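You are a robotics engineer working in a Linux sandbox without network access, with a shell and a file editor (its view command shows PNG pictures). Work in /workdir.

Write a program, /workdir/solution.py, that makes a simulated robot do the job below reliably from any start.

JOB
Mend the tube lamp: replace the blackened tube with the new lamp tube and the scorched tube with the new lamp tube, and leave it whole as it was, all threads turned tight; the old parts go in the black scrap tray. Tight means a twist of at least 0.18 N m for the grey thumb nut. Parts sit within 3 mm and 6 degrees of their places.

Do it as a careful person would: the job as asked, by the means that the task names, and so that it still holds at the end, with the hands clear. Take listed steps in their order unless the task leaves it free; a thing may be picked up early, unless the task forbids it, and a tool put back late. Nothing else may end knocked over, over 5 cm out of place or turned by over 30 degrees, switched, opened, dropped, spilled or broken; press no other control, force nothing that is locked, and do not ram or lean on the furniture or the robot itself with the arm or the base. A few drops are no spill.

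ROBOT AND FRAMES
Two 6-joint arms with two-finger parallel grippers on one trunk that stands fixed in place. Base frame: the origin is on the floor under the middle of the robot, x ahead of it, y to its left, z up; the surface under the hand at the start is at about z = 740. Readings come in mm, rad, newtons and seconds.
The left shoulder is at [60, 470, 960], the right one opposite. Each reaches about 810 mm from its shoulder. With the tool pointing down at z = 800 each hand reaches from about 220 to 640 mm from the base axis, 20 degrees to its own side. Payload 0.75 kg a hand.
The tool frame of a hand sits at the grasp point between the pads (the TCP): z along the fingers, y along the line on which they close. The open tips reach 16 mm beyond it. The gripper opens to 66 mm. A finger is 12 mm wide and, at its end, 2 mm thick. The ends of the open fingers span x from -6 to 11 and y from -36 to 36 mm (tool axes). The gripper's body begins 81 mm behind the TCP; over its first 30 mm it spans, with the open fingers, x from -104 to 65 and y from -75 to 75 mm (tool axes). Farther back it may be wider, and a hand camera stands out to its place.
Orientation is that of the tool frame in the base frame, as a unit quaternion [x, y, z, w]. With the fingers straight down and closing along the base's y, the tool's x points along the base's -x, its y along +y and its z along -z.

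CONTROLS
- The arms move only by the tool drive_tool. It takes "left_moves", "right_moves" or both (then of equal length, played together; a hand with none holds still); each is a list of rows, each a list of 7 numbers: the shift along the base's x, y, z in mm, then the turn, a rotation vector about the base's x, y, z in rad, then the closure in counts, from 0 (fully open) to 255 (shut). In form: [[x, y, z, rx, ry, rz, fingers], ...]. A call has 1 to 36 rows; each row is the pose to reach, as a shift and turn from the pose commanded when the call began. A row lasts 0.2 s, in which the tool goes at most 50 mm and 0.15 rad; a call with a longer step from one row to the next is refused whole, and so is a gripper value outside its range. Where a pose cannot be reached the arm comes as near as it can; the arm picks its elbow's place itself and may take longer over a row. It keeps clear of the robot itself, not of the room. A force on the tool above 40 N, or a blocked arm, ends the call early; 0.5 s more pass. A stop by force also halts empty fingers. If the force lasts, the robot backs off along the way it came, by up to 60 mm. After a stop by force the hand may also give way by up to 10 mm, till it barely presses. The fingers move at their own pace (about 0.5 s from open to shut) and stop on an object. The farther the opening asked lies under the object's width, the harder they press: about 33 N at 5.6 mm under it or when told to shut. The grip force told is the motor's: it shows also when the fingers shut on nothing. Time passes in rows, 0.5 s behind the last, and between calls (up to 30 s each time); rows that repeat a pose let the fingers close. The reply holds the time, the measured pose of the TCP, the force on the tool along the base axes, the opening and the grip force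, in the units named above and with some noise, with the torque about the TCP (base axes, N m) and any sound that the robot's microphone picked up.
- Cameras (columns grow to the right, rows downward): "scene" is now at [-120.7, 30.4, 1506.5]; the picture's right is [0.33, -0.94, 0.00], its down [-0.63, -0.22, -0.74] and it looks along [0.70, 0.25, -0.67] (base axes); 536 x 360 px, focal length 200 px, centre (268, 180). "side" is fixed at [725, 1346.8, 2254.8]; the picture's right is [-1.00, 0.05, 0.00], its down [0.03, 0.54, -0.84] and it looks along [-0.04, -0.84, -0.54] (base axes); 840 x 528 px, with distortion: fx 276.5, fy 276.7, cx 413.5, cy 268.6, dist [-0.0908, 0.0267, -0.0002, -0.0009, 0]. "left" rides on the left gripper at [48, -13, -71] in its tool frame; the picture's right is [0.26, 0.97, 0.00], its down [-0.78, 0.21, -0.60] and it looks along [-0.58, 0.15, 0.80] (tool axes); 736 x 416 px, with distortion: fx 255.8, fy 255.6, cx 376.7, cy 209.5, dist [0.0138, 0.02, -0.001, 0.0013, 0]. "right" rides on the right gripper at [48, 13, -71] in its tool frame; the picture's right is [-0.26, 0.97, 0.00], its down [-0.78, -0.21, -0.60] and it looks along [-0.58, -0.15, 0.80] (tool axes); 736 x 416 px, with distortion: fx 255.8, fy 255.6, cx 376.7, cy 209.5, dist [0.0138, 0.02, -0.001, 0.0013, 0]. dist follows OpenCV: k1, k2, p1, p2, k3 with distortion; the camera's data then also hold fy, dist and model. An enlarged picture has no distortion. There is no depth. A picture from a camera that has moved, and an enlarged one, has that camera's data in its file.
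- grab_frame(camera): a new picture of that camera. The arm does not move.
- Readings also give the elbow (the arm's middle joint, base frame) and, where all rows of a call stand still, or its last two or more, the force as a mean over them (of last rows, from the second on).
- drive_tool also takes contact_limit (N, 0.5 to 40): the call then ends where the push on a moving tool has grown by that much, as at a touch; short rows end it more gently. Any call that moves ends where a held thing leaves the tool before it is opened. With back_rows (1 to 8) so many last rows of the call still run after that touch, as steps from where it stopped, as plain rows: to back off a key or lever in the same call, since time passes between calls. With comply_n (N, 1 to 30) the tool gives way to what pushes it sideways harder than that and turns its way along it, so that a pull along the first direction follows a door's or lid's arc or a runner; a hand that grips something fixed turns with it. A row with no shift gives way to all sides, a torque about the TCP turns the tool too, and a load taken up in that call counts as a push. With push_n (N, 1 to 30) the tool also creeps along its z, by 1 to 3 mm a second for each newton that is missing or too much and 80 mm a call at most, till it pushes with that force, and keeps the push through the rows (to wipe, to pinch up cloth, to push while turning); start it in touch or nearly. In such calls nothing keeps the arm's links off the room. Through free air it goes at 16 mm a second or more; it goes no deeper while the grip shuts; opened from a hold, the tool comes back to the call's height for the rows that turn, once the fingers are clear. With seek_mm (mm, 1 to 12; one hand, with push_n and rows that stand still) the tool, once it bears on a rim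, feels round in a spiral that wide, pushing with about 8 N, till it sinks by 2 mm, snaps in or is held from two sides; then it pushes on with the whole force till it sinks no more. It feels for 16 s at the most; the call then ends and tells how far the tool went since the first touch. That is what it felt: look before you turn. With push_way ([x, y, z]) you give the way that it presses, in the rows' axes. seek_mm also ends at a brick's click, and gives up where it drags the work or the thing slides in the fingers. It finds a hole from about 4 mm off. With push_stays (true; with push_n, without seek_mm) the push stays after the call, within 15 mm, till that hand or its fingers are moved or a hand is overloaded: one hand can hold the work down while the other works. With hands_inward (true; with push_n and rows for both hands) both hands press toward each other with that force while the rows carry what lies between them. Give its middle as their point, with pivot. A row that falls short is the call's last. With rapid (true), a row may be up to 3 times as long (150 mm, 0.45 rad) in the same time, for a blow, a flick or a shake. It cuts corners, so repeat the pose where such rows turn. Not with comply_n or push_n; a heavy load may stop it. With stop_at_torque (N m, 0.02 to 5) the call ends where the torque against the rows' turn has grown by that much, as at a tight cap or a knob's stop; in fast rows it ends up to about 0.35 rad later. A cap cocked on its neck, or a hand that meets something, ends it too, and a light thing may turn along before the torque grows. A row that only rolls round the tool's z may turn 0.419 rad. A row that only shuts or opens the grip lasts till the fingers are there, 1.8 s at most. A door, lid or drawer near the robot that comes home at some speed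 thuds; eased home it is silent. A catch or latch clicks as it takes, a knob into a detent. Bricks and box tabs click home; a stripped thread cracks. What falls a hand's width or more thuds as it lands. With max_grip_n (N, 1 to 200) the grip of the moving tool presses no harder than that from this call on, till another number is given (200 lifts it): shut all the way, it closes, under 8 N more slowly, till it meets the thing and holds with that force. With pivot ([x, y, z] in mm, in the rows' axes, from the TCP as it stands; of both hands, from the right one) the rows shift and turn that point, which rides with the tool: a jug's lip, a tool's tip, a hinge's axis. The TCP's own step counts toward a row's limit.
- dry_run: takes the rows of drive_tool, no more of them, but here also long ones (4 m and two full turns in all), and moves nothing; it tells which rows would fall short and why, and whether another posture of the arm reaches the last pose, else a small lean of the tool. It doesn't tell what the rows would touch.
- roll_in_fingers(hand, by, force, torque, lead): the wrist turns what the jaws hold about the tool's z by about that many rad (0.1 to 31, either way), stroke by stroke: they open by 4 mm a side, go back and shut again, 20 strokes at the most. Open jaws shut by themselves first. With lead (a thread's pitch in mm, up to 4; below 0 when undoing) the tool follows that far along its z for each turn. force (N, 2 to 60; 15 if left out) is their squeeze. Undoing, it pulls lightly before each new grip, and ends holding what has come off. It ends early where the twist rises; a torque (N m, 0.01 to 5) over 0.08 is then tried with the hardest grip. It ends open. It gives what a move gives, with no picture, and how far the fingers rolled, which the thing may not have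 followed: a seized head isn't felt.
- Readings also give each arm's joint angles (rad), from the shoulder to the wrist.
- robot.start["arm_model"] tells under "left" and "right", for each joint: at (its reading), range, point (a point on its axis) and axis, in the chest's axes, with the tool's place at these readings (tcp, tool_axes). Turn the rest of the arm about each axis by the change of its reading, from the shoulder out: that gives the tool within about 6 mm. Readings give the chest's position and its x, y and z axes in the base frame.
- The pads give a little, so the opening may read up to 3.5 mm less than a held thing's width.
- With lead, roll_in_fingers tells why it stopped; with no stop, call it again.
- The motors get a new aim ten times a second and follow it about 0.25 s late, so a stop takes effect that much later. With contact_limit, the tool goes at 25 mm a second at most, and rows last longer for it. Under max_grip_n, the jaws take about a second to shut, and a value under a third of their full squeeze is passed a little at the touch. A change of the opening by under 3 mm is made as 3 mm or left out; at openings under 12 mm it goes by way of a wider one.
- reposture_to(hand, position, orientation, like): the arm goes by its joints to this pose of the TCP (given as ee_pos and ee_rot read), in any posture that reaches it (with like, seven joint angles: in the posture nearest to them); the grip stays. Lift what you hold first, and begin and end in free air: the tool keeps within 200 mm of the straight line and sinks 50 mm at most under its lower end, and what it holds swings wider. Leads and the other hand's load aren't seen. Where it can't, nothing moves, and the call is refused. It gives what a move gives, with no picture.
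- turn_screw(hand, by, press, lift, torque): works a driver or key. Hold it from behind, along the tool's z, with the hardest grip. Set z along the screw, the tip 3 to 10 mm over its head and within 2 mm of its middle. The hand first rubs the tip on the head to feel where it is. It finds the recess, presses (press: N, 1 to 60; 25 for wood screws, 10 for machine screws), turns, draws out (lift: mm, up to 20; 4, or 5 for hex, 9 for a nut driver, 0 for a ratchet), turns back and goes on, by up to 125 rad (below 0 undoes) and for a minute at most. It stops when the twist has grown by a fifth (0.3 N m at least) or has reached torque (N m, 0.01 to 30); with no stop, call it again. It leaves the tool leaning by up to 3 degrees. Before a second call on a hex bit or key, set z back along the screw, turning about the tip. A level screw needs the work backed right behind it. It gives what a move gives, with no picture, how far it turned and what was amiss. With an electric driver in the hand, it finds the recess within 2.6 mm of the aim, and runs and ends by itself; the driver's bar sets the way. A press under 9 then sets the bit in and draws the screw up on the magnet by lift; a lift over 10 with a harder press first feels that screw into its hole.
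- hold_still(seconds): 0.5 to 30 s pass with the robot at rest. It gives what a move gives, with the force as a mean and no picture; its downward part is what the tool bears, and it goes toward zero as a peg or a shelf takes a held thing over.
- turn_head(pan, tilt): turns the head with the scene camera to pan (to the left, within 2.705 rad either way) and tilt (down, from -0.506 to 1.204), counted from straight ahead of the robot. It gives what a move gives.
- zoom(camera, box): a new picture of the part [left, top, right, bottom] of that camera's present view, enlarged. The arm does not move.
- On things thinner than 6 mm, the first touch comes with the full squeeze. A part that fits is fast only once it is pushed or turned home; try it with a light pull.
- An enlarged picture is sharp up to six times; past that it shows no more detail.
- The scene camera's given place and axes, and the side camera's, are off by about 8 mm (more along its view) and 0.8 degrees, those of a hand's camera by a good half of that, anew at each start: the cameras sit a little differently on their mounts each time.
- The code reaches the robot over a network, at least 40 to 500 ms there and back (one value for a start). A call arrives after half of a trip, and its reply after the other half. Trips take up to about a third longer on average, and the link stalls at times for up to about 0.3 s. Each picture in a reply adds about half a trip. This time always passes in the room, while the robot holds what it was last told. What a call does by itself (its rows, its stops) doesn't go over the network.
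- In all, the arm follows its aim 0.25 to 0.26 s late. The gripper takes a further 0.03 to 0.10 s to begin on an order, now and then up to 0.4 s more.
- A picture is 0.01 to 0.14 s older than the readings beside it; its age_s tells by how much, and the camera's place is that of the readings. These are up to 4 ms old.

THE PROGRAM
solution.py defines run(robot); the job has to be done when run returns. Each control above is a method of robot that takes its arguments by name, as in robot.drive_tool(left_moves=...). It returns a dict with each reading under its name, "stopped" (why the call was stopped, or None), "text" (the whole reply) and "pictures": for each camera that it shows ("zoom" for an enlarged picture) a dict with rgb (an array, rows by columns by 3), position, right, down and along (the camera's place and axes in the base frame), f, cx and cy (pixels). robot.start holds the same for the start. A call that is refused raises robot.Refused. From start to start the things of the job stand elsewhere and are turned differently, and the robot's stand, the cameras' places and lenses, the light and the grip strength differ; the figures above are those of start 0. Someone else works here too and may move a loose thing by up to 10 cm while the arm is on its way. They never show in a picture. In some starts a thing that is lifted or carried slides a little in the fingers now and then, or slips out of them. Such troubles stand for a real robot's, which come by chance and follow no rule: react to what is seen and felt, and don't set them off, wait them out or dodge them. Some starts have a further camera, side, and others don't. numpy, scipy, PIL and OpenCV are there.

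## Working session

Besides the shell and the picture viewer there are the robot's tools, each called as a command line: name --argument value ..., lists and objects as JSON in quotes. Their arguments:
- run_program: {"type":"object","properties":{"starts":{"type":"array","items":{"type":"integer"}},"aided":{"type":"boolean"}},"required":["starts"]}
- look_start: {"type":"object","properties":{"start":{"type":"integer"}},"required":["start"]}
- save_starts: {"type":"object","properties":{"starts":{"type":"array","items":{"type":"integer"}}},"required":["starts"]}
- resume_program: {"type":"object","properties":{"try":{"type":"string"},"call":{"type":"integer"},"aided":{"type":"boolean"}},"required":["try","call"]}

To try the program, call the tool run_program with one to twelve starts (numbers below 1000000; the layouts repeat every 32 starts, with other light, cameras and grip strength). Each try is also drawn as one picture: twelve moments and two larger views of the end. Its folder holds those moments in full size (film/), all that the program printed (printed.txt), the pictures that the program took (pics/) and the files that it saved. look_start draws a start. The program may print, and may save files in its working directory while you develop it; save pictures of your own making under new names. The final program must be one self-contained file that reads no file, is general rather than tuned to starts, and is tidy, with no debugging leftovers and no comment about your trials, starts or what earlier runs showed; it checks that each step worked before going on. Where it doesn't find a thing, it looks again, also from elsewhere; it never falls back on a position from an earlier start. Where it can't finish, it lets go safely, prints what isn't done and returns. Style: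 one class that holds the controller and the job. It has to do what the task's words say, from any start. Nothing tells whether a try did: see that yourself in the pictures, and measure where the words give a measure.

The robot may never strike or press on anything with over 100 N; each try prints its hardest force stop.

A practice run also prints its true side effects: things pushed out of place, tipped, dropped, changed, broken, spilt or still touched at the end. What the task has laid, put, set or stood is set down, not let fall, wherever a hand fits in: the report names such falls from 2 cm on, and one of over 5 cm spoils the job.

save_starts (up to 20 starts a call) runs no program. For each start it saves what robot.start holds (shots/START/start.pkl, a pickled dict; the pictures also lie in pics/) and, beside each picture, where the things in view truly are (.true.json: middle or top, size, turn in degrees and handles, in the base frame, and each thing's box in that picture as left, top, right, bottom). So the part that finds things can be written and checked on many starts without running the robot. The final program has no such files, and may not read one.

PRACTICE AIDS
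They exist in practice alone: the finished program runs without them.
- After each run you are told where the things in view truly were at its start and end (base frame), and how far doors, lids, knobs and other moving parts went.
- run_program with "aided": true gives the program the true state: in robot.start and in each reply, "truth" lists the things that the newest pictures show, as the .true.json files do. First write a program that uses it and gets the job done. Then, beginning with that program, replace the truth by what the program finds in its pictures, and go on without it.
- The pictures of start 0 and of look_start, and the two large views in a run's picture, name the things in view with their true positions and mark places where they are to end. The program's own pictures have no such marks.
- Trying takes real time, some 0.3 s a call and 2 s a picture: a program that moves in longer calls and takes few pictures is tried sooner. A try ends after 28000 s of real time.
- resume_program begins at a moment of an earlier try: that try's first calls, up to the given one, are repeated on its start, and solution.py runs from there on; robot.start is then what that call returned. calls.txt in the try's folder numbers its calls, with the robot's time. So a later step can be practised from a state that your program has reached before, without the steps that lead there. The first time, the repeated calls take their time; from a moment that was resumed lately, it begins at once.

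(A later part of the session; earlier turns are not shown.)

```bash
cd /workdir && sed -n 1,400p src/g_job.py
```

```text
    # ---- the lamp as a whole

    def drag_lamp(self, goal):
        """Slide the closed lamp over the table by its handle, which takes most of its weight."""
        lamp = self.lamp
        arm, grip = self.choose_grip(self.hood, resting(lamp), goal)
        self.close_in(arm, lamp, grip, 40)
        self.hood.pose = lamp.pose
        self.grasp(arm, self.hood)
        target = shift(z=lamp.pose[2, 3] - goal[2, 3]) @ goal @ inverse(arm.held)
        try:
            self.move(arm, shift(z=4) @ self.tool(arm), speed=15, free=False, force=7 * Z)
            self.show(arm, "unloaded", lamp.pose @ inverse(arm.held))  #D
            extra = np.zeros(6)
            for _ in range(3):
                aim = shift(*extra[:2], 4) @ about(target[:3, 3], rotation(extra[5] * Z)) @ target
                self.move(arm, aim, speed=35, spin=0.15, free=False, force=7 * Z)
                rest = difference(target, self.tool(arm))
                self.show(arm, f"dragged {np.degrees(rest[5]):.1f}", target)  #D
                if norm(rest[:2]) < 5 and abs(rest[5]) < 0.04:
                    break
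                extra += np.clip(0.7 * rest, -np.array([10, 10, 0, 0, 0, 0.03]), [10, 10, 0, 0, 0, 0.03])
            self.move(arm, shift(z=target[2, 3] - 1 - self.tool(arm)[2, 3]) @ self.tool(arm), speed=15, free=False)
        finally:
            lamp.pose = self.tool(arm) @ arm.held
        self.let_go(arm, 26)
        self.move(arm, shift(z=60) @ self.tool(arm), speed=60)
        if not self.refine(arm, lamp, 40, (10, 10, 2.5, 0.5, 0.5, 6)):
            self.find(arm, lamp)
        self.park(arm)

    def make_plate(self, name, shape, box, grip_level, **handling):
        return make_thing(name, shape, box, self.lamp.pose, squeeze=200, mounted=True, slip=(5, 0.7, 3, 1.5, 3, 1),
                          grips=[pinch(grip_level * Z, heading, lean) for heading in (0, 180) for lean in LEANS],
                          tilts=TILTS, slopes=SLOPES, shuns=(self.stock, self.scrap), share=0.68, **handling)

    def arrange_bench(self):
        """Bring the lamp to where the arms can work on it, if it isn't there, and choose places for its plates."""
        self.hood = self.make_plate("hood", hood_model(), HOOD_BOX, 119, width=17.5, floors=(0, -88.5), way=HOOD_WAY,
                                    capture=2.4, bare=open_lamp(reflector=True), covered=closed_lamp())
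        self.reflector = self.make_plate("reflector", reflector_model(), REFLECTOR_BOX, 88.5, width=7.2,
                                         floors=(0, 30, -37.5, -57), way=REFLECTOR_WAY, capture=1.4,
                                         bare=open_lamp(range(4)), covered=self.hood.bare)
        self.home = self.lamp.pose
        for stay in (50, 150, 250, 1e4):
            plan = self.plan_bench(stay)
            print("plan", None if plan.lamp is None else difference(plan.lamp, resting(self.lamp)), plan.hood[:2, 3], plan.gap, plan.spare)  #D
            if plan.lamp is None:
                break
            self.attempt(self.drag_lamp, plan.lamp)
        self.hood.place = plan.hood
        self.reflector.place = self.reflector_place()

    def put_lamp_home(self):
        for _ in range(3):
            off = difference(self.home @ shift(y=33), resting(self.lamp) @ shift(y=33))
            if norm(off[:2]) < 20 and abs(off[5]) < 0.14:
                break
            self.attempt(self.drag_lamp, self.home)

    def hold_lamp(self, socket, brace):
        """Press the lamp onto the table with the right hand, and brace it by so many N toward its rear."""
        arm, lamp = self.right, self.lamp
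        self.hover(arm, lamp, inverse(lamp.pose) @ self.aimed(arm, apply(lamp.pose, [70, 50, 95]), 230), 44)
        grip = self.holder_grip(socket, brace)
        if grip is None:
            return self.park(arm)
        self.travel(arm, shift(z=45) @ lamp.pose @ grip)
        self.refine(arm, lamp, 12, (3, 3, 2, 0.4, 0.4, 1))
        self.grip(arm, 0, 200)
        self.move(arm, shift(z=8) @ lamp.pose @ grip, speed=50)
        self.settle(arm, shift(z=8) @ lamp.pose @ grip, 1.2)
        self.holding_lamp = True
        self.move(arm, shift(z=-3) @ lamp.pose @ grip, speed=20, free=False)
        self.press(arm, -23 * Z)
        self.press(arm, -23 * Z + brace * lamp.pose[:3, 1])
        self.show(arm, "holding", lamp.pose @ shift(*grip[:3, 3]))  #D
        if norm(difference(self.tool(arm), lamp.pose @ grip)[:3]) > 14:
            raise InterruptedError("the right hand slid off the lamp")

    def hold_harder(self):
        """Have the right hand, if it is on the lamp, bear down more and brace it against a push."""
        arm, ahead = self.right, self.lamp.pose[:3, 1]
        if self.holding_lamp:
            brace = min(8.5, 5800 / (waist_lever(arm, self.tool(arm), ahead) + 1))
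            self.move(arm, self.tool(arm), free=False, force=-26 * Z - brace * ahead)
            self.show(arm, f"harder 26 {brace:.0f}", self.lamp.pose)  #D

    def release_lamp(self):
        """Take the right hand off the lamp, backward and away from the left one."""
        arm = self.right
        if self.holding_lamp:
            self.relax(arm)
            here = self.tool(arm)
            self.move(arm, shift(*80 * unit(0.5 * self.lamp.pose[:3, 0] - here[:3, 2])) @ here, speed=60)
            self.holding_lamp = False

    # ---- nuts

    def make_nut(self, side):
        """The nut on one side of the lamp, with the arm that turns it: the left one unless the right reaches better."""
        left, right = np.minimum(self.nut_margins(self.lamp.pose, side), 0.2)
        return make_thing("nut", nut_model(), NUT_BOX, self.lamp.pose, width=NUT_WIDTH, squeeze=25, mounted=True,
                          slip=(2, 1, 2, 1, 1, 0.1), floors=(0, FLANGE + 3), swing=0, side=side, height=0.0,
                          arm=self.right if right > left + 0.01 else self.left)

    def stud(self, arm, side):
        return facing(arm, self.lamp.pose @ shift(side * STUD_X, 0, FLANGE))

    def plan_strokes(self, nut):
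        """The headings between which the wrist can turn on a nut's stud."""
        arm, headings = nut.arm, np.arange(-178, 179, 2.0)
        poses = np.array([self.stud(arm, nut.side) @ turn(Z, heading) @ NUT_GRIP for heading in headings])
        first, *_, last = headings[abs(solve(arm, poses)[:, 5] - arm.offsets[5]) < JOINT_HIGH[5] - 0.04]
        return Record(arm=arm, side=nut.side, first=first, last=last, span=(last - first) / 360, grip=NUT_GRIP)

    def on_stud(self, plan, heading, height):
        return self.stud(plan.arm, plan.side) @ shift(z=height) @ turn(Z, heading) @ plan.grip

    def from_stud(self, plan, heading):
        """Where the nut in the fingers is from the stud's foot."""
        return (self.tool(plan.arm) - self.on_stud(plan, heading, 0))[:3, 3]

    def stroke(self, plan, start, end, height, rise=0.0):
        """Joint angles that carry the fingers round the stud."""
        count = int(abs(end - start) / 22) + 3
        shares = np.cumsum(np.minimum(np.minimum(np.arange(1, count + 1), np.arange(count, 0, -1)), 2.5))
        return [solve(plan.arm, self.on_stud(plan, start + s * (end - start), height + s * rise)) - plan.arm.offsets
                for s in shares / shares[-1]]

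    def check_nut(self, nut):
        """Raise InterruptedError unless the fingers have closed on the nut."""
        arm = nut.arm
        if abs(self.width(arm) - nut.width) > 3.5:
            nut.pose, nut.mounted = self.stud(arm, nut.side), nut.height < 4 or self.width(arm) > 8
            raise InterruptedError("the fingers missed the nut")

    def nut_comes_off(self, nut, plan, heading):
        """Pull on the nut, and take it off its stud unless the lamp's side comes up with it.

        It counts as free only once a second, higher pull has shown so too."""
        arm, lamp, stud = plan.arm, self.lamp, [plan.side * STUD_X, 0, FLANGE]
        height = self.from_stud(plan, heading)[2]
        for lift, least_gap in ((8, 2), (22, 11)):
            self.move(arm, self.on_stud(plan, heading, height + lift), speed=30, free=False)
            view, rise = self.look(arm), self.from_stud(plan, heading)[2] - height
            hanging = about(-plan.side * 132 * X, rotation(-plan.side * rise / 254 * Y))
            fit = best_of(locate(view, lamp.shape, resting(lamp) @ tilt, (4, 4, 5, 1.5, 2, 1.5), 15)
                          for tilt in (shift(), hanging))
            gap = rise - (apply(fit.pose, stud) - apply(lamp.pose, stud))[2]
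            self.show(arm, f"pulled: gap {gap:.1f} rise {rise:.1f} share {fit.share:.2f} {fit.support:.0f} {fit.spread[2]:.1f}", self.stud(arm, plan.side))  #D
            if gap < least_gap:
                nut.mounted = True
                self.move(arm, self.on_stud(plan, heading, height), speed=30, free=False)
                return False
        nut.mounted, arm.thing, arm.held = False, nut, inverse(plan.grip)
        self.move(arm, self.on_stud(plan, heading, 30), speed=40)
        self.play(arm, self.stroke(plan, heading, 0, 30), rapid=True)
        return True

    def undo_nut(self, nut):
        """Turn a nut off its stud; it ends in the fingers."""
        plan = self.plan_strokes(nut)
        arm, lamp = plan.arm, self.lamp
        self.close_in(arm, lamp, inverse(lamp.pose) @ self.on_stud(plan, 0, nut.height + 1), 44)
        self.play(arm, self.stroke(plan, 0, plan.first, nut.height + 1), rapid=True)
        while nut.height < 11:
            self.refine(arm, lamp, 12, (2, 2, 1, 0.3, 0.3, 1))
            self.settle(arm, self.on_stud(plan, plan.first, nut.height), 1.2)
            self.play(arm, 0.0, self.stroke(plan, plan.first, plan.last, nut.height, plan.span),
                      rapid=True, max_grip_n=25)
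            self.show(arm, f"undone {nut.height + plan.span:.2f}", self.stud(arm, nut.side))  #D
            self.check_nut(nut)
            nut.height += plan.span
            if nut.height > 4 and self.nut_comes_off(nut, plan, plan.last):
                return
            self.play(arm, 44.0, self.stroke(plan, plan.last, plan.first, nut.height), rapid=True)
        raise RuntimeError("a nut doesn't come off")

    def check_loose(self, nut):
        """Raise InterruptedError if a nut that is to be picked up sits on its stud, whose thread may hold it."""
        if nut.pose[2, 3] > TABLE + FLANGE / 2:
            if not self.fix(nut.arm, self.lamp):
                self.find(nut.arm, self.lamp)
            if norm((nut.pose - self.stud(nut.arm, nut.side))[:2, 3]) < 12:
                nut.mounted, nut.height = True, 5
                self.set_loose(nut, False)
                raise InterruptedError("the nut is on its stud")

    def take_nut(self, nut):
        """Get a nut squarely into the fingers; one that can only be had at a slant is first moved to a better place."""
        arm = nut.arm
        for _ in range(3):
            if not arm.thing:
                nut.pose = facing(arm, nut.pose)
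                self.hover(arm, nut, NUT_GRIP @ shift(z=-70), 44)
                self.check_loose(nut)
                nut.pose = facing(arm, nut.pose)
                self.pick(arm, nut, self.nut_grip(nut))
            if arm.held[2, 2] < -0.97:
                arm.held = shift(*arm.held[:3, 3]) @ turn(Y, 180)
                return
            self.put_down(arm, self.nut_place(arm))
        raise InterruptedError("the nut can't be taken squarely")

    def remove_nut(self, nut):
        if nut.mounted:
            self.undo_nut(nut)
        self.take_nut(nut)
        self.put_down(nut.arm, self.nut_place(nut.arm))
        self.set_loose(nut, True)
        self.park(nut.arm)

    def find_stud(self, plan):
        """Set the nut down on the stud's end, each time at the likeliest spot left; tell whether it sinks over it."""
        arm, spots = plan.arm, lattice((-4, -4, 0), (4, 4, 0), 0.25)
        odds, drift, top = bell(spots, 1.3), ZERO, 10.4
        for _ in range(14 + 5 * self.tries):
            spot = spots[odds.argmax()]
            self.settle(arm, shift(*spot - drift) @ self.on_stud(plan, plan.last, top + 4), 0.5)
            self.show(arm, f"over stud {self.from_stud(plan, plan.last)} for {spot[:2]}", self.on_stud(plan, plan.last, 0))  #D
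            self.move(arm, shift(*spot - drift) @ self.on_stud(plan, plan.last, 4.3), speed=12, free=False)
            landed = self.from_stud(plan, plan.last)
            self.show(arm, f"on stud {landed}", self.on_stud(plan, plan.last, 0))  #D
            if landed[2] < top - 2.5:
                return True
            top = max(top, landed[2])
            landed[2] = 0
            odds *= 1 - 0.95 * bell(spots - landed, 0.9)
            drift = drift + 0.4 * (landed - spot)
        return False

    def start_nut(self, nut):
        """Set a nut on its stud and turn it once; tell whether it holds."""
        plan = self.plan_strokes(nut)
        arm, lamp = plan.arm, self.lamp
        self.take_nut(nut)
        self.hover(arm, lamp, inverse(lamp.pose) @ self.on_stud(plan, 0, 45))
        self.move(arm, self.on_stud(plan, 0, 18), speed=50)
        self.fix_held(arm)
        self.refine(arm, lamp, 12, (3, 3, 2, 0.4, 0.4, 1))
        self.play(arm, self.stroke(plan, 0, plan.last, 18), rapid=True)
        self.fix_held(arm)
        self.refine(arm, lamp, 12, (2, 2, 1, 0.3, 0.3, 1))
        plan.grip = shift(*-(NUT_GRIP @ arm.held)[:3, 3]) @ NUT_GRIP
        if not self.find_stud(plan):
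            self.play(arm, self.on_stud(plan, plan.last, 30), self.stroke(plan, plan.last, 0, 30), rapid=True)
            return False
        self.play(arm, self.stroke(plan, plan.last, plan.first, 2.3, -plan.span), rapid=True)
        self.show(arm, "started", self.on_stud(plan, plan.first, 0))  #D
        if self.nut_comes_off(nut, plan, plan.first):
            return False
        nut.height = 5.5
        self.set_loose(nut, False)
        self.leave_nut(arm)
        return True

    def leave_nut(self, arm):
        self.let_go(arm, 20)
        self.move(arm, shift(z=45) @ self.tool(arm), speed=60, free=False)

    def run_nut_down(self, nut):
        """Turn a nut down its stud with a light grip, which slips before the thread can suffer."""
        plan = self.plan_strokes(nut)
        arm, lamp, heading = plan.arm, self.lamp, 0
        self.close_in(arm, lamp, inverse(lamp.pose) @ self.on_stud(plan, 0, nut.height + 1), 44)
        for _ in range(int(nut.height / plan.span) + 1):
            self.play(arm, 44.0, self.stroke(plan, heading, plan.last, nut.height + 1), rapid=True)
            self.refine(arm, lamp, 12, (2, 2, 1, 0.3, 0.3, 1))
            self.settle(arm, self.on_stud(plan, plan.last, nut.height), 1.2)
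            self.grip(arm, 0, 12)
            self.check_nut(nut)
            top, nut.height, heading = nut.height, max(nut.height - plan.span, 0), plan.first
            try:
                self.play(arm, self.stroke(plan, plan.last, plan.first, top, nut.height - top), rapid=True)
            except InterruptedError:
                break
            self.show(arm, f"done up {top - plan.span:.2f} twist {self.twist(arm):.2f}", self.stud(arm, nut.side))  #D
            if self.twist(arm) > 0.11:
                break
        self.leave_nut(arm)

    def tighten_nut(self, nut):
        """Turn a nut on in small steps with the full grip; tell whether it has got tight.

        The wrist's friction blurs the twist, so only what holds over three steps in a row counts."""
        plan = self.plan_strokes(nut)
        arm, lamp = plan.arm, self.lamp
        self.close_in(arm, lamp, inverse(lamp.pose) @ self.on_stud(plan, 15, 0.5), 44)
        self.move(arm, self.on_stud(plan, 10, 0.5))
        idle, twists, reached = max(self.twist(arm), 0), [0, 0], 0
        self.grip(arm, 0, 200)
        self.check_nut(nut)
        for heading in range(8, -50, -2):
            self.move(arm, self.on_stud(plan, heading, 0.5), free=False)
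            twists.append(self.twist(arm) - idle)
            reached = max(reached, min(twists[-3:]))
            self.show(arm, f"tighten {heading:.1f} twist {twists[-1]:.2f} idle {idle:.2f}", self.stud(arm, nut.side))  #D
            if reached >= FIRM:
                break
        if reached < 0.12 and self.nut_comes_off(nut, plan, heading):
            raise InterruptedError("the nut has come off its thread")
        self.leave_nut(arm)
        return reached >= TIGHT

    def refit_nut(self, nut):
        """A false start cocks the nut in the fingers, so it is then laid down and taken anew."""
        for _ in range(2):
            if nut.mounted or self.start_nut(nut):
                break
            self.put_down(nut.arm, self.nut_place(nut.arm))
        else:
            raise InterruptedError("the nut doesn't take the thread")
        for _ in range(4):
            self.run_nut_down(nut)
            if self.tighten_nut(nut):
                return self.park(nut.arm)
        raise InterruptedError("the nut doesn't get tight")

    # ---- hood and reflector

    def remove_plate(self, plate):
        arm = self.holder_of(plate)
        place = resting(self.hood) @ shift(z=52) if plate.place is None else plate.place
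        if not arm:
            arm, grip = self.choose_grip(plate, resting(self.lamp) if plate.mounted else plate.pose, place)
            if plate.mounted:
                self.close_in(arm, self.lamp, grip, plate.width + 22)
                plate.pose = self.lamp.pose
                self.grasp(arm, plate)
                plate.mounted, self.lamp.shape = False, plate.bare
                self.move(arm, shift(z=24) @ self.tool(arm), shift(z=60) @ self.tool(arm), speed=25, free=False)
                self.fix_held(arm)
            else:
                self.pick(arm, plate, grip)
        self.put_down(arm, place)
        self.set_loose(plate, True)
        self.park(arm)

    def plate_sits(self, arm, plate):
        """Take the hand up from a plate, and see on the way whether it lies level and all the way down."""
        lamp, offsets = shift(z=arm.rise) @ resting(self.lamp), []
        for _ in range(3):
            self.move(arm, shift(z=23) @ self.tool(arm), speed=60)
            view = self.look(arm)
            part = self.askew(view, plate, locate(view, plate.shape, lamp, (4, 4, 3, 1, 1.5, 1.5), 12), lamp)
            block(view, apply(part.pose, corners(*np.array(plate.box) + [[-1, -1, 25], [1, 1, -14]])))
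            frame = locate(view, open_lamp(), lamp, (2, 2, 1, 0.3, 0.3, 1), 12)
            offset = about(-90 * Z, inverse(frame.pose) @ part.pose)
            offsets.append(np.r_[offset[:3, 3], np.degrees(rotvec(offset))])
            print("   sits", offsets[-1][:3], offsets[-1][3:], frame.spread[:3], part.spread[:3], f"{frame.share:.2f} {frame.support:.0f} {part.share:.2f}")  #D
            self.tubes("sits", "lamp " + plate.name)  #D
            if part.share > 0.7 and (abs(np.median(offsets, 0)) < 1.7 + 1.5 * (frame.spread + part.spread)).all():
                return True
        return False

    def catch_studs(self, arm, seat):
        """Wiggle the hood down over the studs' ends; tell whether both went in. If one didn't, the hood tilts."""
        zigzag = zip((-0.5, -2.5, 1.5, -3.5, 2.5, -3.5, 2.5, -0.5, -0.5), (31, 30, 29, 28.3, 27.6, 27, 26.4, 26, 24))
        self.move(arm, *[seat @ shift(0, y, z) @ inverse(arm.held) for y, z in zigzag], speed=8, free=False)
        self.fix_held(arm)
        ends = apply(inverse(seat) @ self.tool(arm) @ arm.held, np.outer(SIDES, STUD_X * X))
        o = about(-90 * Z, inverse(seat) @ self.tool(arm) @ arm.held); self.show(arm, f"way {o[:3, 3]} {np.degrees(rotvec(o))} ends {ends[:, 2]}", seat)  #D
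        return ends[:, 2].max() < 28.5

    def lower_plate(self, arm, seat, pose, push, slack):
        """Take a plate to one pose of its way; tell whether it got there."""
        goal = seat @ pose @ inverse(arm.held)
        self.move(arm, goal, speed=12, spin=0.1, free=False, force=seat[:3, :3] @ push)
        o = about(-90 * Z, inverse(seat) @ self.tool(arm) @ arm.held); self.show(arm, f"way {o[:3, 3]} {np.degrees(rotvec(o))} short {self.tool(arm)[2, 3] - goal[2, 3]:.1f}", seat)  #D
        return self.tool(arm)[2, 3] <= goal[2, 3] + slack

    def seat_plate(self, arm, plate, nudge):
        """Lead a plate along its way into the seat; tell whether it went all the way down."""
        self.fix_held(arm)
        seat = levelled(self.lamp.pose, FLANGE * Z) @ shift(*nudge)
        lead = seat @ plate.way[0][0]
        self.move(arm, lead @ inverse(arm.held), speed=25, free=False)
        self.settle(arm, lead @ inverse(arm.held), 0.7)
        self.show(arm, f"lead {about(-90 * Z, inverse(seat) @ self.tool(arm) @ arm.held)[:3, 3]}", seat)  #D
        caught = plate is self.reflector or self.catch_studs(arm, seat)
        if caught and all(self.lower_plate(arm, seat, *stage) for stage in plate.way[1:]):
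            return True
        self.move(arm, shift(z=5) @ lead @ inverse(arm.held), speed=25, free=False)
        self.show(arm, f"backed {about(-90 * Z, inverse(seat) @ self.tool(arm) @ arm.held)[:3, 3]}", seat)  #D
        return False

    def refit_plate(self, plate):
        """Put a plate back. It hides the lamp from the hand, so the lamp is looked at beforehand."""
        lamp = self.lamp
        if self.holder_of(plate) or norm((plate.pose - lamp.pose)[:2, 3]) < 130:
            self.remove_plate(plate)
        arm, grip = self.choose_grip(plate, plate.pose, resting(lamp))
        self.hover(arm, lamp, shift(z=45) @ grip, plate.width + 22)
        rise = arm.rise
        self.pick(arm, plate, grip)
        seated = lamp.pose @ inverse(arm.held)
        if self.margin(arm, seated) < -0.02 or seated[2, 2] > -0.79:
            raise InterruptedError(f"the {plate.name} needs a better grip")
```

```bash
cd /workdir && grep -v '^      gap' runs/065_start395/out.txt | cut -c1-200 | grep -v '^      loose' | sed -n '/\[657\]/,/\[703\] l way/p'; echo ......; grep -v '^      gap' runs/065_start395/out.txt | cut -c1-200 | grep -v '^      loose' | sed -n '/\[1048\]/,$p'
```

```text
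[657] l closed in t=1531 p=[1.1 0.  0.7] F=[-11.4   5.1   1.5] Tz=-0.06 w=39.2 f=0.1
[658] l grasped hood t=1532 p=[ -3.3  -0.1 136.2] F=[-9.8  3.8  1.7] Tz=-0.05 w=17.4 f=32.6
  [660] l held hood share 0.85 sup 45 sc 30 cov 0.21 sp 1.1 moved [-0.2 -0.1  0.2] [-0.2 -0.1  0. ]
  [663] l held hood share 0.87 sup 53 sc 32 cov 0.23 sp 1.1 moved [ 5.6  0.3 -0.2] [ 0.8 -3.7  1.3]
[668] l lead [-0.8 -1.3 34.5] t=1556 p=[ -7.6  -1.  171.1] F=[ 4.3 -2.4 -5.3] Tz=0.02 w=17.6 f=33.2
  [671] l held hood share 0.85 sup 51 sc 30 cov 0.22 sp 1.0 moved [ 0.3  0.2 -0.1] [ 0.7 -0.   0.9]
[671] l way [ 0.6 -1.3 22.1] [-0.4 -0.1 -0.3] ends [21.8 22.4] t=1567 p=[ -6.7  -0.7 158.8] F=[-2.5  1.7 -0.6] Tz=0.02 w=17.6 f=32.4
[672] l way [-0.6 -0.1 15.5] [-0.   0.1 -0.1] short 1.6 t=1570 p=[ -7.7   0.1 152.3] F=[-0.1 -0.1  2.2] Tz=-0.02 w=17.6 f=33.3
[673] l way [-0.9  2.7  9.4] [ 1.  -0.4  0.1] short 12.4 t=1573 p=[ -8.4   2.  146.1] F=[ 0.7  1.7 17.9] Tz=-0.12 w=17.6 f=33.0
[674] l backed [-1.1 -1.4 38.3] t=1576 p=[ -8.   -1.1 175.1] F=[ 3.  -1.2 -6.2] Tz=0.08 w=17.6 f=33.4
  [675] l held hood share 0.87 sup 50 sc 31 cov 0.22 sp 1.2 moved [-0.6  0.3 -0.3] [1.3 4.  0.2]
[679] l lead [ 0.2 -0.5 36.5] t=1583 p=[ -8.4  -0.1 173. ] F=[-0.1 -0.6 -5.1] Tz=0.05 w=17.6 f=33.6
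  [682] l held hood share 0.87 sup 50 sc 31 cov 0.22 sp 1.3 moved [-0.6  0.1  0. ] [ 1.2 -0.1  0.5]
[682] l way [ 0.2 -1.7 21. ] [-0.2 -0.2  0.1] ends [20.7 21.4] t=1594 p=[ -7.9  -0.9 157.5] F=[ 2.5 -0.4  0.4] Tz=-0.04 w=17.6 f=32.9
[683] l way [-1.8 -0.7 15.2] [ 0.2  0.3 -0.2] short 1.2 t=1597 p=[ -9.5  -0.2 151.7] F=[-1.7  0.6  3.4] Tz=0.02 w=17.6 f=33.1
[684] l way [-0.3  3.4  9.5] [ 1.2 -0.1 -0.1] short 12.5 t=1600 p=[ -8.4   3.  145.9] F=[ 0.1  2.4 15.8] Tz=-0.1 w=17.6 f=33.2
[685] l backed [-0.7 -1.1 38.3] t=1603 p=[ -8.3  -0.5 174.9] F=[ 1.6 -0.7 -5.4] Tz=0.05 w=17.6 f=33.0
  [686] l held hood share 0.91 sup 43 sc 28 cov 0.18 sp 1.5 moved [-0.4  0.3 -0.2] [1.3 4.  0.5]
[690] l lead [-1.2  0.2 35. ] t=1610 p=[-10.5   0.6 171.2] F=[-4.4  1.9 -1.6] Tz=0.01 w=17.6 f=32.5
  [693] l held hood share 0.91 sup 43 sc 28 cov 0.18 sp 1.2 moved [ 0.8  0.2 -0.1] [1.  0.1 0.2]
[693] l way [ 0.5 -0.9 22.6] [-0.   0.2 -0.5] ends [23.  22.3] t=1621 p=[ -9.8  -0.4 158.9] F=[ 0.5 -0.3  0.5] Tz=-0.09 w=17.6 f=32.8
[694] l way [ 0.1  0.2 14.4] [ 0.4  0.2 -0.2] short 0.4 t=1624 p=[-10.1   0.3 150.6] F=[-1.5  0.2  2.9] Tz=-0.08 w=17.6 f=32.9
[695] l way [0.  2.5 9.7] [ 1.3 -0.4 -0. ] short 12.6 t=1627 p=[-10.6   1.9 145.8] F=[ 0.6  1.3 16.4] Tz=-0.21 w=17.6 f=33.1
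[696] l backed [-0.9 -2.3 38.4] t=1630 p=[-10.9  -1.6 174.7] F=[ 1.9 -1.6 -5.4] Tz=0.08 w=17.6 f=32.1
  [697] l held hood share 0.88 sup 46 sc 31 cov 0.21 sp 1.7 moved [-4.4 -0.2  0.7] [ 1.5  4.7 -0.5]
[700] l lead [ 0.  -0.7 35.6] t=1636 p=[ -8.3   0.3 170.5] F=[-8.6  5.9 -1.4] Tz=0.07 w=17.6 f=32.8
  [703] l held hood share 0.85 sup 43 sc 27 cov 0.19 sp 1.3 moved [ 1.   0.2 -0.8] [ 0.7 -0.3  0.3]
[703] l way [ 1.2 -0.4 21.1] [-0.8 -0.4  0.8] ends [20.3 22. ] t=1647 p=[ -8.2   0.3 156.9] F=[ 1.7 -1.3  0.9] Tz=-0.13 w=17.6 f=32.9
......
[1048] l started t=2411 p=[-4.4 -3.5 -2.6] F=[-11.6   7.7   1.8] Tz=0.06 w=24.4 f=22.8
[1050] l pulled: gap -1.1 rise 1.8 share 0.83 91 0.2 t=2413 p=[-14.    2.4  21.2] F=[  9.7  -6.2 -11. ] Tz=0.02 w=24.4 f=22.6
  [1058] l fix lamp share 0.94 sup 88 sc 57 cov 0.24 sp 0.3 moved [ 2.4 -3.9 -0.4] [0.  0.3 1.7]
  [1060] l fix lamp share 0.92 sup 54 sc 33 cov 0.15 sp 0.9 moved [ 0.   0.1 -0. ] [-0.2 -0.   0. ]
  [1062] l fix lamp share 0.85 sup 35 sc 22 cov 0.10 sp 1.0 moved [ 0.2 -0.3  0.1] [ 0.2 -0.1 -0. ]
[1067] l closed in t=2448 p=[ 1.3 -0.6  1.7] F=[12.6 -6.5 -0.6] Tz=-0.02 w=44.4 f=0.0
  [1069] l refine lamp share 0.84 sup 59 sc 35 cov 0.16 sp 0.9 moved [ 0.   0.7 -0. ] [ 0.  -0.2 -0.2]
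Trying again: the fingers missed the nut
  [1088] l fix nut share 0.70 sup 23 sc 12 cov 0.70 sp 1.0 moved [2.2 0.6 1. ] [-0.  0. -0.]
  [1089] l fix lamp share 0.96 sup 86 sc 55 cov 0.23 sp 0.3 moved [-0.2  0.2 -0.5] [-0.2  0.2  0.1]
Trying again: the nut is on its stud
  [1100] l fix lamp share 0.95 sup 92 sc 58 cov 0.25 sp 0.3 moved [-0.1 -0.   0. ] [-0. -0.  0.]
  [1102] l fix lamp share 0.87 sup 47 sc 28 cov 0.13 sp 1.5 moved [-0.5  0.6  1.1] [-0.2  0.1  0.1]
  [1104] l fix lamp share 0.90 sup 38 sc 25 cov 0.10 sp 1.0 moved [ 0.5 -1.  -0.8] [ 0.4  0.  -0. ]
[1110] l closed in t=2536 p=[10.2 -0.4  1.3] F=[-0.4  0.7 -2.6] Tz=-0.01 w=43.8 f=0.0
Trying again: the fingers don't get round the lamp
  [1121] l fix lamp share 0.94 sup 91 sc 57 cov 0.25 sp 0.3 moved [ 0.3  0.5 -0.1] [-0.1 -0.1 -0.1]
  [1123] l fix lamp share 0.89 sup 48 sc 28 cov 0.13 sp 1.5 moved [-0.3  0.6 -0.2] [-0.3  0.1  0.2]
  [1125] l fix lamp share 0.83 sup 35 sc 23 cov 0.10 sp 1.0 moved [ 0.2 -1.3  0.1] [ 0.3 -0.  -0.2]
[1129] l closed in t=2573 p=[0.8 0.2 2.2] F=[15.2 -9.2 -0.6] Tz=0.05 w=43.8 f=0.1
  [1131] l refine lamp share 0.89 sup 65 sc 40 cov 0.18 sp 0.8 moved [-0.2  0.6  0. ] [ 0.1 -0.3 -0.1]
Trying again: the fingers missed the nut
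  [1150] l fix nut share 0.70 sup 24 sc 12 cov 0.70 sp 1.0 moved [1.9 0.5 1.2] [-0.  0. -0.]
  [1151] l fix lamp share 0.97 sup 85 sc 54 cov 0.23 sp 0.3 moved [ 0.2 -0.  -0.1] [-0.2  0.2  0.2]
Trying again: the nut is on its stud
  [1161] l fix lamp share 0.95 sup 90 sc 58 cov 0.25 sp 0.3 moved [-0.2 -0.3  0.2] [ 0.1  0.  -0. ]
  [1163] l fix lamp share 0.87 sup 47 sc 28 cov 0.13 sp 1.5 moved [-0.2  0.7 -0.6] [-0.2  0.1  0. ]
  [1165] l fix lamp share 0.85 sup 35 sc 23 cov 0.10 sp 1.0 moved [ 0.6 -1.4  0.9] [ 0.3  0.  -0.1]
[1170] l closed in t=2657 p=[ 0.8 -0.1  0.8] F=[ 2.6 -1.4 -2.3] Tz=-0.02 w=44.0 f=0.0
  [1172] l refine lamp share 0.83 sup 65 sc 34 cov 0.17 sp 0.3 moved [-0.5  1.  -2.6] [ 0.1 -0.7  0.1]
[1179] l done up 4.07 twist 0.08 t=2675 p=[ 0.8  0.4 20.7] F=[ 0.2 -1.2  7.6] Tz=0.04 w=24.9 f=10.0
  [1182] l refine lamp share 0.90 sup 60 sc 33 cov 0.17 sp 0.8 moved [-4.   0.6  2.5] [ 0.   0.3 -1.5]
[1189] l done up 3.14 twist 0.13 t=2698 p=[-5.4  1.7 17.5] F=[ 2.2 -0.4  8.3] Tz=0.08 w=24.9 f=9.5
  [1196] l fix lamp share 0.83 sup 72 sc 44 cov 0.20 sp 0.4 moved [-0.6 -1.4 -0.3] [-0.2  0.3  0.2]
  [1198] l fix lamp share 0.89 sup 66 sc 42 cov 0.17 sp 0.4 moved [-0.8 -0.   0.2] [ 0.1  0.1 -0. ]
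  [1200] l fix lamp share 0.88 sup 42 sc 27 cov 0.11 sp 1.0 moved [ 0.8 -0.3  0.1] [-0.1  0.   0.1]
    <1202> stopped in row 6 (left hand): the force on the tool passed its limit at 40 N (the readings are from after the stop); the commanded pose is now the measured one
Trying again: the left arm was stopped
Traceback (most recent call last):
  File "solution.py", line 2302, in mend
    step()
    ~~~~^^
  File "solution.py", line 2278, in close_up
    self.attempt(self.refit_nut, nut)
    ~~~~~~~~~~~~^^^^^^^^^^^^^^^^^^^^^
  File "solution.py", line 2250, in attempt
    raise RuntimeError("a step failed again and again")
RuntimeError: a step failed again and again
Stopped because a step failed again and again. Not done: close the lamp; put the lamp back in its place.
ALL DONE
```

```bash
cd /workdir && sed -n 400,740p src/g_job.py
```

```text
            raise InterruptedError(f"the {plate.name} needs a better grip")
        self.travel(arm, shift(z=55) @ seated)
        if not any(self.seat_plate(arm, plate, nudge) for nudge in plate.capture * NUDGES):
            raise InterruptedError(f"the {plate.name} doesn't go down")
        self.let_go(arm)
        plate.level, arm.rise = TABLE, rise
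        self.set_loose(plate, False)
        if not self.plate_sits(arm, plate):
            raise InterruptedError(f"the {plate.name} doesn't sit in its place")
        plate.mounted, lamp.shape = True, plate.covered
        self.park(arm)

    # ---- tubes

    def make_tube(self, name, pose):
        return make_thing(name, tube_model(), TUBE_BOX, pose, width=BASE_WIDTH, squeeze=200, slip=(0.7, 4, 4, 4, 1, 1),
                          floors=(14, 80), swing=180, tilts=[-10 * X, 10 * X], droop=shift())

    def spent_sockets(self):
        """The sockets of the blackened and of the scorched tube, told by the colour of the glass near the base."""
        arm, lamp, colours = self.left, self.lamp, {}
        for x in (-40, 40, 0):
            self.hover(arm, lamp, pinch([x, 30, 170], 90, 15), OPEN)
            view = self.look(arm)
            for k, socket in enumerate(SOCKETS):
                points = [[s * 7.2, y, 4] for s in SIDES for y in range(-53, -29, 3)]
                colours.setdefault(k, []).extend(sample(view, apply(lamp.pose @ socket, points)))
            if min(map(len, colours.values())) > 10:
                shades = np.array([np.percentile(colours[k], 35, axis=0) for k in range(4)])
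                order = np.argsort(shades.mean(1))
                print("shades", shades.ravel())  #D
                if shades[order[1]].mean() < 0.8 * shades[order[2]].mean():
                    self.park(arm)
                    return sorted(order[:2], key=lambda k: tint(shades[k]).sum())
        raise InterruptedError("the spent tubes can't be told from the sound ones")

    def sight_tube(self, socket):
        """Look afresh at the tube in the left hand, whose plug may be hidden, and at the lamp, which it may drag."""
        arm = self.left
        arm.thing.shape = tube_model(with_plug=False)
        self.fix_held(arm)
        arm.thing.shape = tube_model()
        dragged = levelled(self.tool(arm) @ arm.held, ZERO) @ inverse(SOCKETS[socket])
        self.refine(arm, self.lamp, 15, (4, 4, 2, 0.5, 0.5, 1.5), dragged)

    def tube_offset(self, socket, point=ZERO):
        """Where a point of the tube in the left hand is now seen from its seat."""
        self.sight_tube(socket)
        return apply(inverse(self.lamp.pose @ SOCKETS[socket]) @ self.tool(self.left) @ self.left.held, point) - point

    def at_socket(self, socket, *offset):
        return self.lamp.pose @ SOCKETS[socket] @ shift(*offset) @ inverse(self.left.held)

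    def draw_out(self, tube, force=ZERO):
        """Take the tube in the left hand from its socket out of the lamp, once it is seen to have come free."""
        arm, ahead, socket = self.left, self.lamp.pose[:3, 1], tube.socket
        tube.socket, tube.mounted = None, True
        for limit in (-4, -12):
            depth = (self.tool(arm) - self.at_socket(socket, 0, -18, 0))[:3, 3] @ ahead
            self.move(arm, shift(*-depth * ahead) @ self.tool(arm), speed=10 + 20 * self.tries, free=False, force=force)
            offset = self.tube_offset(socket)
            self.show(arm, f"pulled {offset}", self.lamp.pose)  #D
            self.tubes("pulled")  #D
            if offset[1] > limit:
                raise InterruptedError(f"the {tube.name} is still in its socket")
            if offset[1] < -15:
                break
        tube.socket, tube.mounted, tube.level = socket, False, TABLE + 21
        self.move(arm, self.at_socket(socket, 0, -18, 0), speed=15, free=False)
        self.settle(arm, self.at_socket(socket, 0, -18, 0), 1.5)
        tube.socket = None
        self.move(arm, self.at_socket(socket, 0, -18, 30), self.at_socket(socket, 0, -18, 70), speed=40)

    def pull_tube(self, tube, socket):
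        arm, lamp = self.left, self.lamp
        self.hold_lamp(socket, 4)
        self.close_in(arm, lamp, SOCKETS[socket] @ BASE_GRIP, 44)
        self.filled.discard(socket)
        lamp.shape = open_lamp(self.filled)
        tube.pose = lamp.pose @ SOCKETS[socket] @ tube.droop
        self.grasp(arm, tube)
        tube.socket = socket
        self.draw_out(tube, -4 * Z)
        self.release_lamp()
        self.park(arm)

    def hand_over(self, tube):
        """The right hand takes the tube by its glass, from the side away from the left hand."""
        giver, taker = self.left, self.right
        self.travel(taker, HANDOVER @ GLASS_GRIP @ shift(z=-150))
        self.grip(taker, 56)
        self.travel(giver, HANDOVER @ inverse(giver.held))
        self.fix_held(giver)
        tube.pose = self.tool(giver) @ giver.held
        for back, reach in ((90, 70), (35, 25)):
            self.move(taker, tube.pose @ GLASS_GRIP @ shift(z=-back), speed=60)
            view = self.look(taker)
            fit = locate(view, tube.shape, tube.pose, np.array((10, 10, 10, 3, 3, 3)) * back / 90, reach)
            self.debug("offered", view, tube.shape, fit, tube.pose)  #D
            if fit.share < 0.5:
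                raise InterruptedError(f"the right hand doesn't see the {tube.name}")
            tube.pose = fit.pose
        self.move(taker, tube.pose @ GLASS_GRIP, speed=30)
        self.settle(taker, tube.pose @ GLASS_GRIP, 1.2)
        self.show(taker, "at glass", tube.pose @ GLASS_GRIP)  #D
        if abs(self.grip(taker, 0, 15) - GLASS_WIDTH) > 3.5:
            self.grip(taker, 56)
            self.move(taker, self.tool(taker) @ shift(z=-100), speed=60)
            raise InterruptedError(f"the right hand missed the {tube.name}")
        taker.thing, giver.thing, tube.width = tube, None, self.width(taker)
        taker.held = between_pads(inverse(self.tool(taker)) @ tube.pose @ turn(Y, 180))
        self.grip(giver, 50)
        self.move(giver, self.tool(giver) @ shift(z=-70), speed=60)
        self.park(giver)

    def retrieve_tube(self, tube):
        """Pick up an old tube that has come to lie somewhere, with the hand that reaches it better."""
        tube.width = BASE_WIDTH
        self.find(min(self.arms, key=lambda arm: norm(tube.pose[:3, 3] - arm.shoulder)), tube)
        options = [(self.right, pinch([0, -12, -7], heading, lean)) for lean in (0, 25) for heading in (90, -90)]
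        arm, grip = max(options + [(self.left, BASE_GRIP)],
                        key=lambda option: min(self.lifted_margin(option[0], resting(tube) @ option[1]), 0.1))
        self.park(self.arms[arm is self.left])
        self.pick(arm, tube, grip)

    def discard_tube(self, tube, socket, lane):
        if tube.mounted:
            self.pull_tube(tube, socket)
        if not self.holder_of(tube):
            self.retrieve_tube(tube)
        if self.left.thing:
            self.hand_over(tube)
        arm, tray = self.right, self.scrap
        self.fix_held(arm)
        self.find(arm, tray)
        lies = [tray.pose @ shift(24 * lane, 0, 14) @ turn(Z, yaw) @ shift(y=63) for yaw in (0, 180)]
        self.put_down(arm, max(lies, key=lambda lie: self.margin(arm, lie @ inverse(arm.held))), 9)
        self.set_loose(tube, True)
        self.find(arm, tray)
        ends = apply(inverse(tray.pose) @ tube.pose, [[0, -140, 0], [0, 13, 0]])
        print("   in the tray", ends.ravel())  #D
        if (abs(ends) > [46, 100, 27]).any():
            raise InterruptedError(f"the {tube.name} doesn't lie in the scrap tray")
        self.park(arm)

    def push_tube_home(self, socket):
        """Push the tube, more briskly each time, till it is heard to snap in or withstands a light pull."""
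        arm, start, fast = self.left, self.lamp.pose, False
        for beyond in (0, 4, 7, 10, 12, 14, 17, 20):
            ahead = self.lamp.pose[:3, 1]
            if norm(difference(self.lamp.pose @ SOCKETS[socket], start @ SOCKETS[socket])[:2]) > 1.5:
                self.hold_harder()
            if beyond:
                self.move(arm, self.at_socket(socket, 0, -8, 0), speed=10, free=False)
                fast = self.tube_offset(socket)[1] > -3.5
            force = min(10 + beyond / 5, 5500 / (waist_lever(arm, self.tool(arm), ahead) + 1))
            self.shove(arm, self.at_socket(socket, 0, -1, 0), (beyond + 1) * ahead, force * ahead - 2 * Z)
            self.sight_tube(socket)
            self.show(arm, f"push {beyond} {(inverse(self.lamp.pose @ SOCKETS[socket]) @ self.tool(arm) @ arm.held)[:3, 3]}", self.lamp.pose)  #D
            self.show(self.right, "      holder", self.lamp.pose)  #D
            if fast or "snap" in self.replies:
                return
            if abs(difference(self.lamp.pose, start)[5]) > 0.1:
                break
        raise InterruptedError("the new tube doesn't latch")

    def tube_droops(self, socket):
        """A tube that hasn't latched creeps out of its socket and droops."""
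        view = self.look(self.left)
        seat = locate(view, self.lamp.shape, self.lamp.pose, (4, 4, 2, 0.5, 0.5, 1.5), 15).pose @ SOCKETS[socket]
        shape = tube_model(with_plug=False)
        fit = best_of(locate(view, shape, pose, (1, 2, 0.7, 1.5, 0.5, 1), 8) for pose in (seat, seat @ DROOP))
        offset = inverse(seat) @ fit.pose
        print("   seated?", offset[:3, 3], np.degrees(rotvec(offset)), round(fit.score))  #D
        return fit.score > 10 and offset[1, 3] < -2.5 and rotvec(offset)[0] > 0.035

    def enter_socket(self, tube, socket):
        """Lead the plug into its socket, which leaves it little play in height; the aim learns from each miss."""
        arm, aim, plug = self.left, ZERO, 13 * Y
        self.hover(arm, self.lamp, SOCKETS[socket] @ shift(0, -18, 70) @ inverse(arm.held))
        self.move(arm, self.at_socket(socket, 0, -18, 32), speed=50)
        self.sight_tube(socket)
        self.settle(arm, self.at_socket(socket, 0, -18, 30), 1.2)
        tube.socket = socket
        self.move(arm, self.at_socket(socket, 0, -18, 1), speed=25)
        self.sight_tube(socket)
        for x, z, _ in np.tile(NUDGES * [1.5, 0.8, 0], (2, 1)):
            target = np.array([x, 0, z + 0.3])
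            self.move(arm, self.at_socket(socket, *target + aim - 21 * Y), speed=20, free=False)
            for y, gain in ((-14, 0.8), (-6, 0.4)):
                self.move(arm, self.at_socket(socket, *target + aim + y * Y), speed=10, free=False)
                offset = self.tube_offset(socket, plug)
                self.show(arm, f"entering {offset} aim {aim}", self.lamp.pose)  #D
                aim = np.clip(aim - gain * (offset - target) * [1, 0, 1], -4, 4)
            if offset[1] < -9 and offset[2] < 0.5:
                self.move(arm, self.at_socket(socket, *target + aim - 7 * Y), speed=10, free=False, force=6 * Z)
                offset = self.tube_offset(socket, plug)
                self.show(arm, f"raised {offset}", self.lamp.pose)  #D
            if offset[1] > -9:
                self.move(arm, self.at_socket(socket, 0, -1, 0), speed=10, free=False, force=5 * self.lamp.pose[:3, 1])
                if self.tube_offset(socket)[1] > -5:
                    return
        raise InterruptedError("the new tube doesn't enter its socket")

    def fit_tube(self, tube, socket):
        arm, lamp = self.left, self.lamp
        if not tube.mounted:
            if not arm.thing:
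                self.pick(arm, tube, BASE_GRIP)
                self.move(arm, within_reach(arm, shift(z=100) @ self.tool(arm)))
            self.hold_lamp(socket, -4)
            self.replies = ""
            self.enter_socket(tube, socket)
            self.push_tube_home(socket)
            tube.mounted, tube.socket = True, None
            self.let_go(arm, 13)
            self.release_lamp()
            self.move(arm, shift(z=25) @ self.tool(arm), speed=50)
            self.tubes("let go")  #D
        else:
            self.hover(arm, lamp, shift(z=25) @ SOCKETS[socket] @ BASE_GRIP, 44)
        droops = self.tube_droops(socket)
        self.set_loose(tube, False)
        self.move(arm, shift(z=35) @ self.tool(arm), speed=50)
        self.park(arm)
        if droops:
            tube.droop = DROOP
            self.pull_tube(tube, socket)
            raise InterruptedError("the new tube didn't stay in")
        self.filled.add(socket)
        lamp.shape = open_lamp(self.filled)

    # ---- the job

    def holder_of(self, thing):
        return next((arm for arm in self.arms if arm.thing is thing), None)

    def set_loose(self, thing, loose):
        """Note whether a thing lies about on the table."""
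        self.loose = [other for other in self.loose if other is not thing] + [thing] * loose

    def withdraw(self, arm):
        """Take a hand off the work; it keeps what it carries."""
        if arm.thing and arm.thing.socket is not None:
            self.draw_out(arm.thing)
        elif not arm.thing or arm.thing.mounted:
            self.let_go(arm, 13 if self.reading[arm.name + "_finger_force"] > 3 and self.width(arm) > 4 else 0)
        here = self.tool(arm)
        self.move(arm, within_reach(arm, shift(z=max(900 - here[2, 3], 5)) @ here), speed=50, free=False)
        if not arm.thing or not hasattr(arm.thing, "grips"):
            self.park(arm)

    def stand_back(self):
        """Withdraw both hands; the right one goes first if the left can't."""
        rest = [self.right]
        try:
            self.withdraw(self.left)
        except InterruptedError:
            rest.append(self.left)
        self.release_lamp()
        for arm in rest:
            self.withdraw(arm)

    def attempt(self, step, *arguments):
        """Do a step; after a mishap, stand back and try again."""
        for count in range(8):
            self.tries = count
            try:
                if count:
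                    self.stand_back()
                return step(*arguments)
            except InterruptedError as mishap:
                print("Trying again:", mishap)
        raise RuntimeError("a step failed again and again")

    def open_up(self):
        self.nuts = [self.make_nut(side) for side in SIDES]
        for nut in self.nuts:
            self.attempt(self.remove_nut, nut)
        self.checkpoint("nuts")  #D
        for plate in (self.hood, self.reflector):
            self.attempt(self.remove_plate, plate)

    def change_tubes(self):
        spares = [self.make_tube("new tube", self.stock.pose @ slot) for slot in SLOTS]
        self.loose += spares
        sockets = self.attempt(self.spent_sockets)
        for name, socket, spare, lane in zip(("blackened tube", "scorched tube"), sockets, spares, SIDES):
            old = self.make_tube(name, self.lamp.pose @ SOCKETS[socket])
            old.mounted = True
            self.attempt(self.discard_tube, old, socket, lane)
            self.attempt(self.fit_tube, spare, socket)
            self.checkpoint(name[:5])  #D
        for arm in self.arms:
            self.park(arm)

    def close_up(self):
        for plate in (self.reflector, self.hood):
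            self.attempt(self.refit_plate, plate)
            self.checkpoint(plate.name)  #D
        for nut in self.nuts:
            self.attempt(self.refit_nut, nut)

    def give_up(self):
        """Lay down what the hands carry and take them clear."""
        for step in (self.stand_back, *[partial(self.lay_aside, arm) for arm in self.arms]):
            try:
                step()
            except TROUBLES as trouble:
                print("While letting go:", trouble)

    def lay_aside(self, arm):
        if arm.thing:
            self.put_down(arm, self.bare_place(arm))
        self.park(arm)

    def mend(self):
        steps = [(partial(self.attempt, self.survey), "find the lamp and the trays"),
                 (self.arrange_bench, "make room"),
                 (self.open_up, "open the lamp"),
                 (self.change_tubes, "change the tubes"),
                 (self.close_up, "close the lamp"),
                 (self.put_lamp_home, "put the lamp back in its place")]
        for k, (step, _) in enumerate(steps):
            try:
                step()
                self.checkpoint(getattr(step, "__name__", "survey"))  #D
            except TROUBLES as trouble:
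                traceback.print_exc(file=sys.stdout)  #D
                print(f"Stopped because {trouble}. Not done: {'; '.join(words for _, words in steps[k:])}.")
                return self.give_up()
        print("The lamp is mended.")
```

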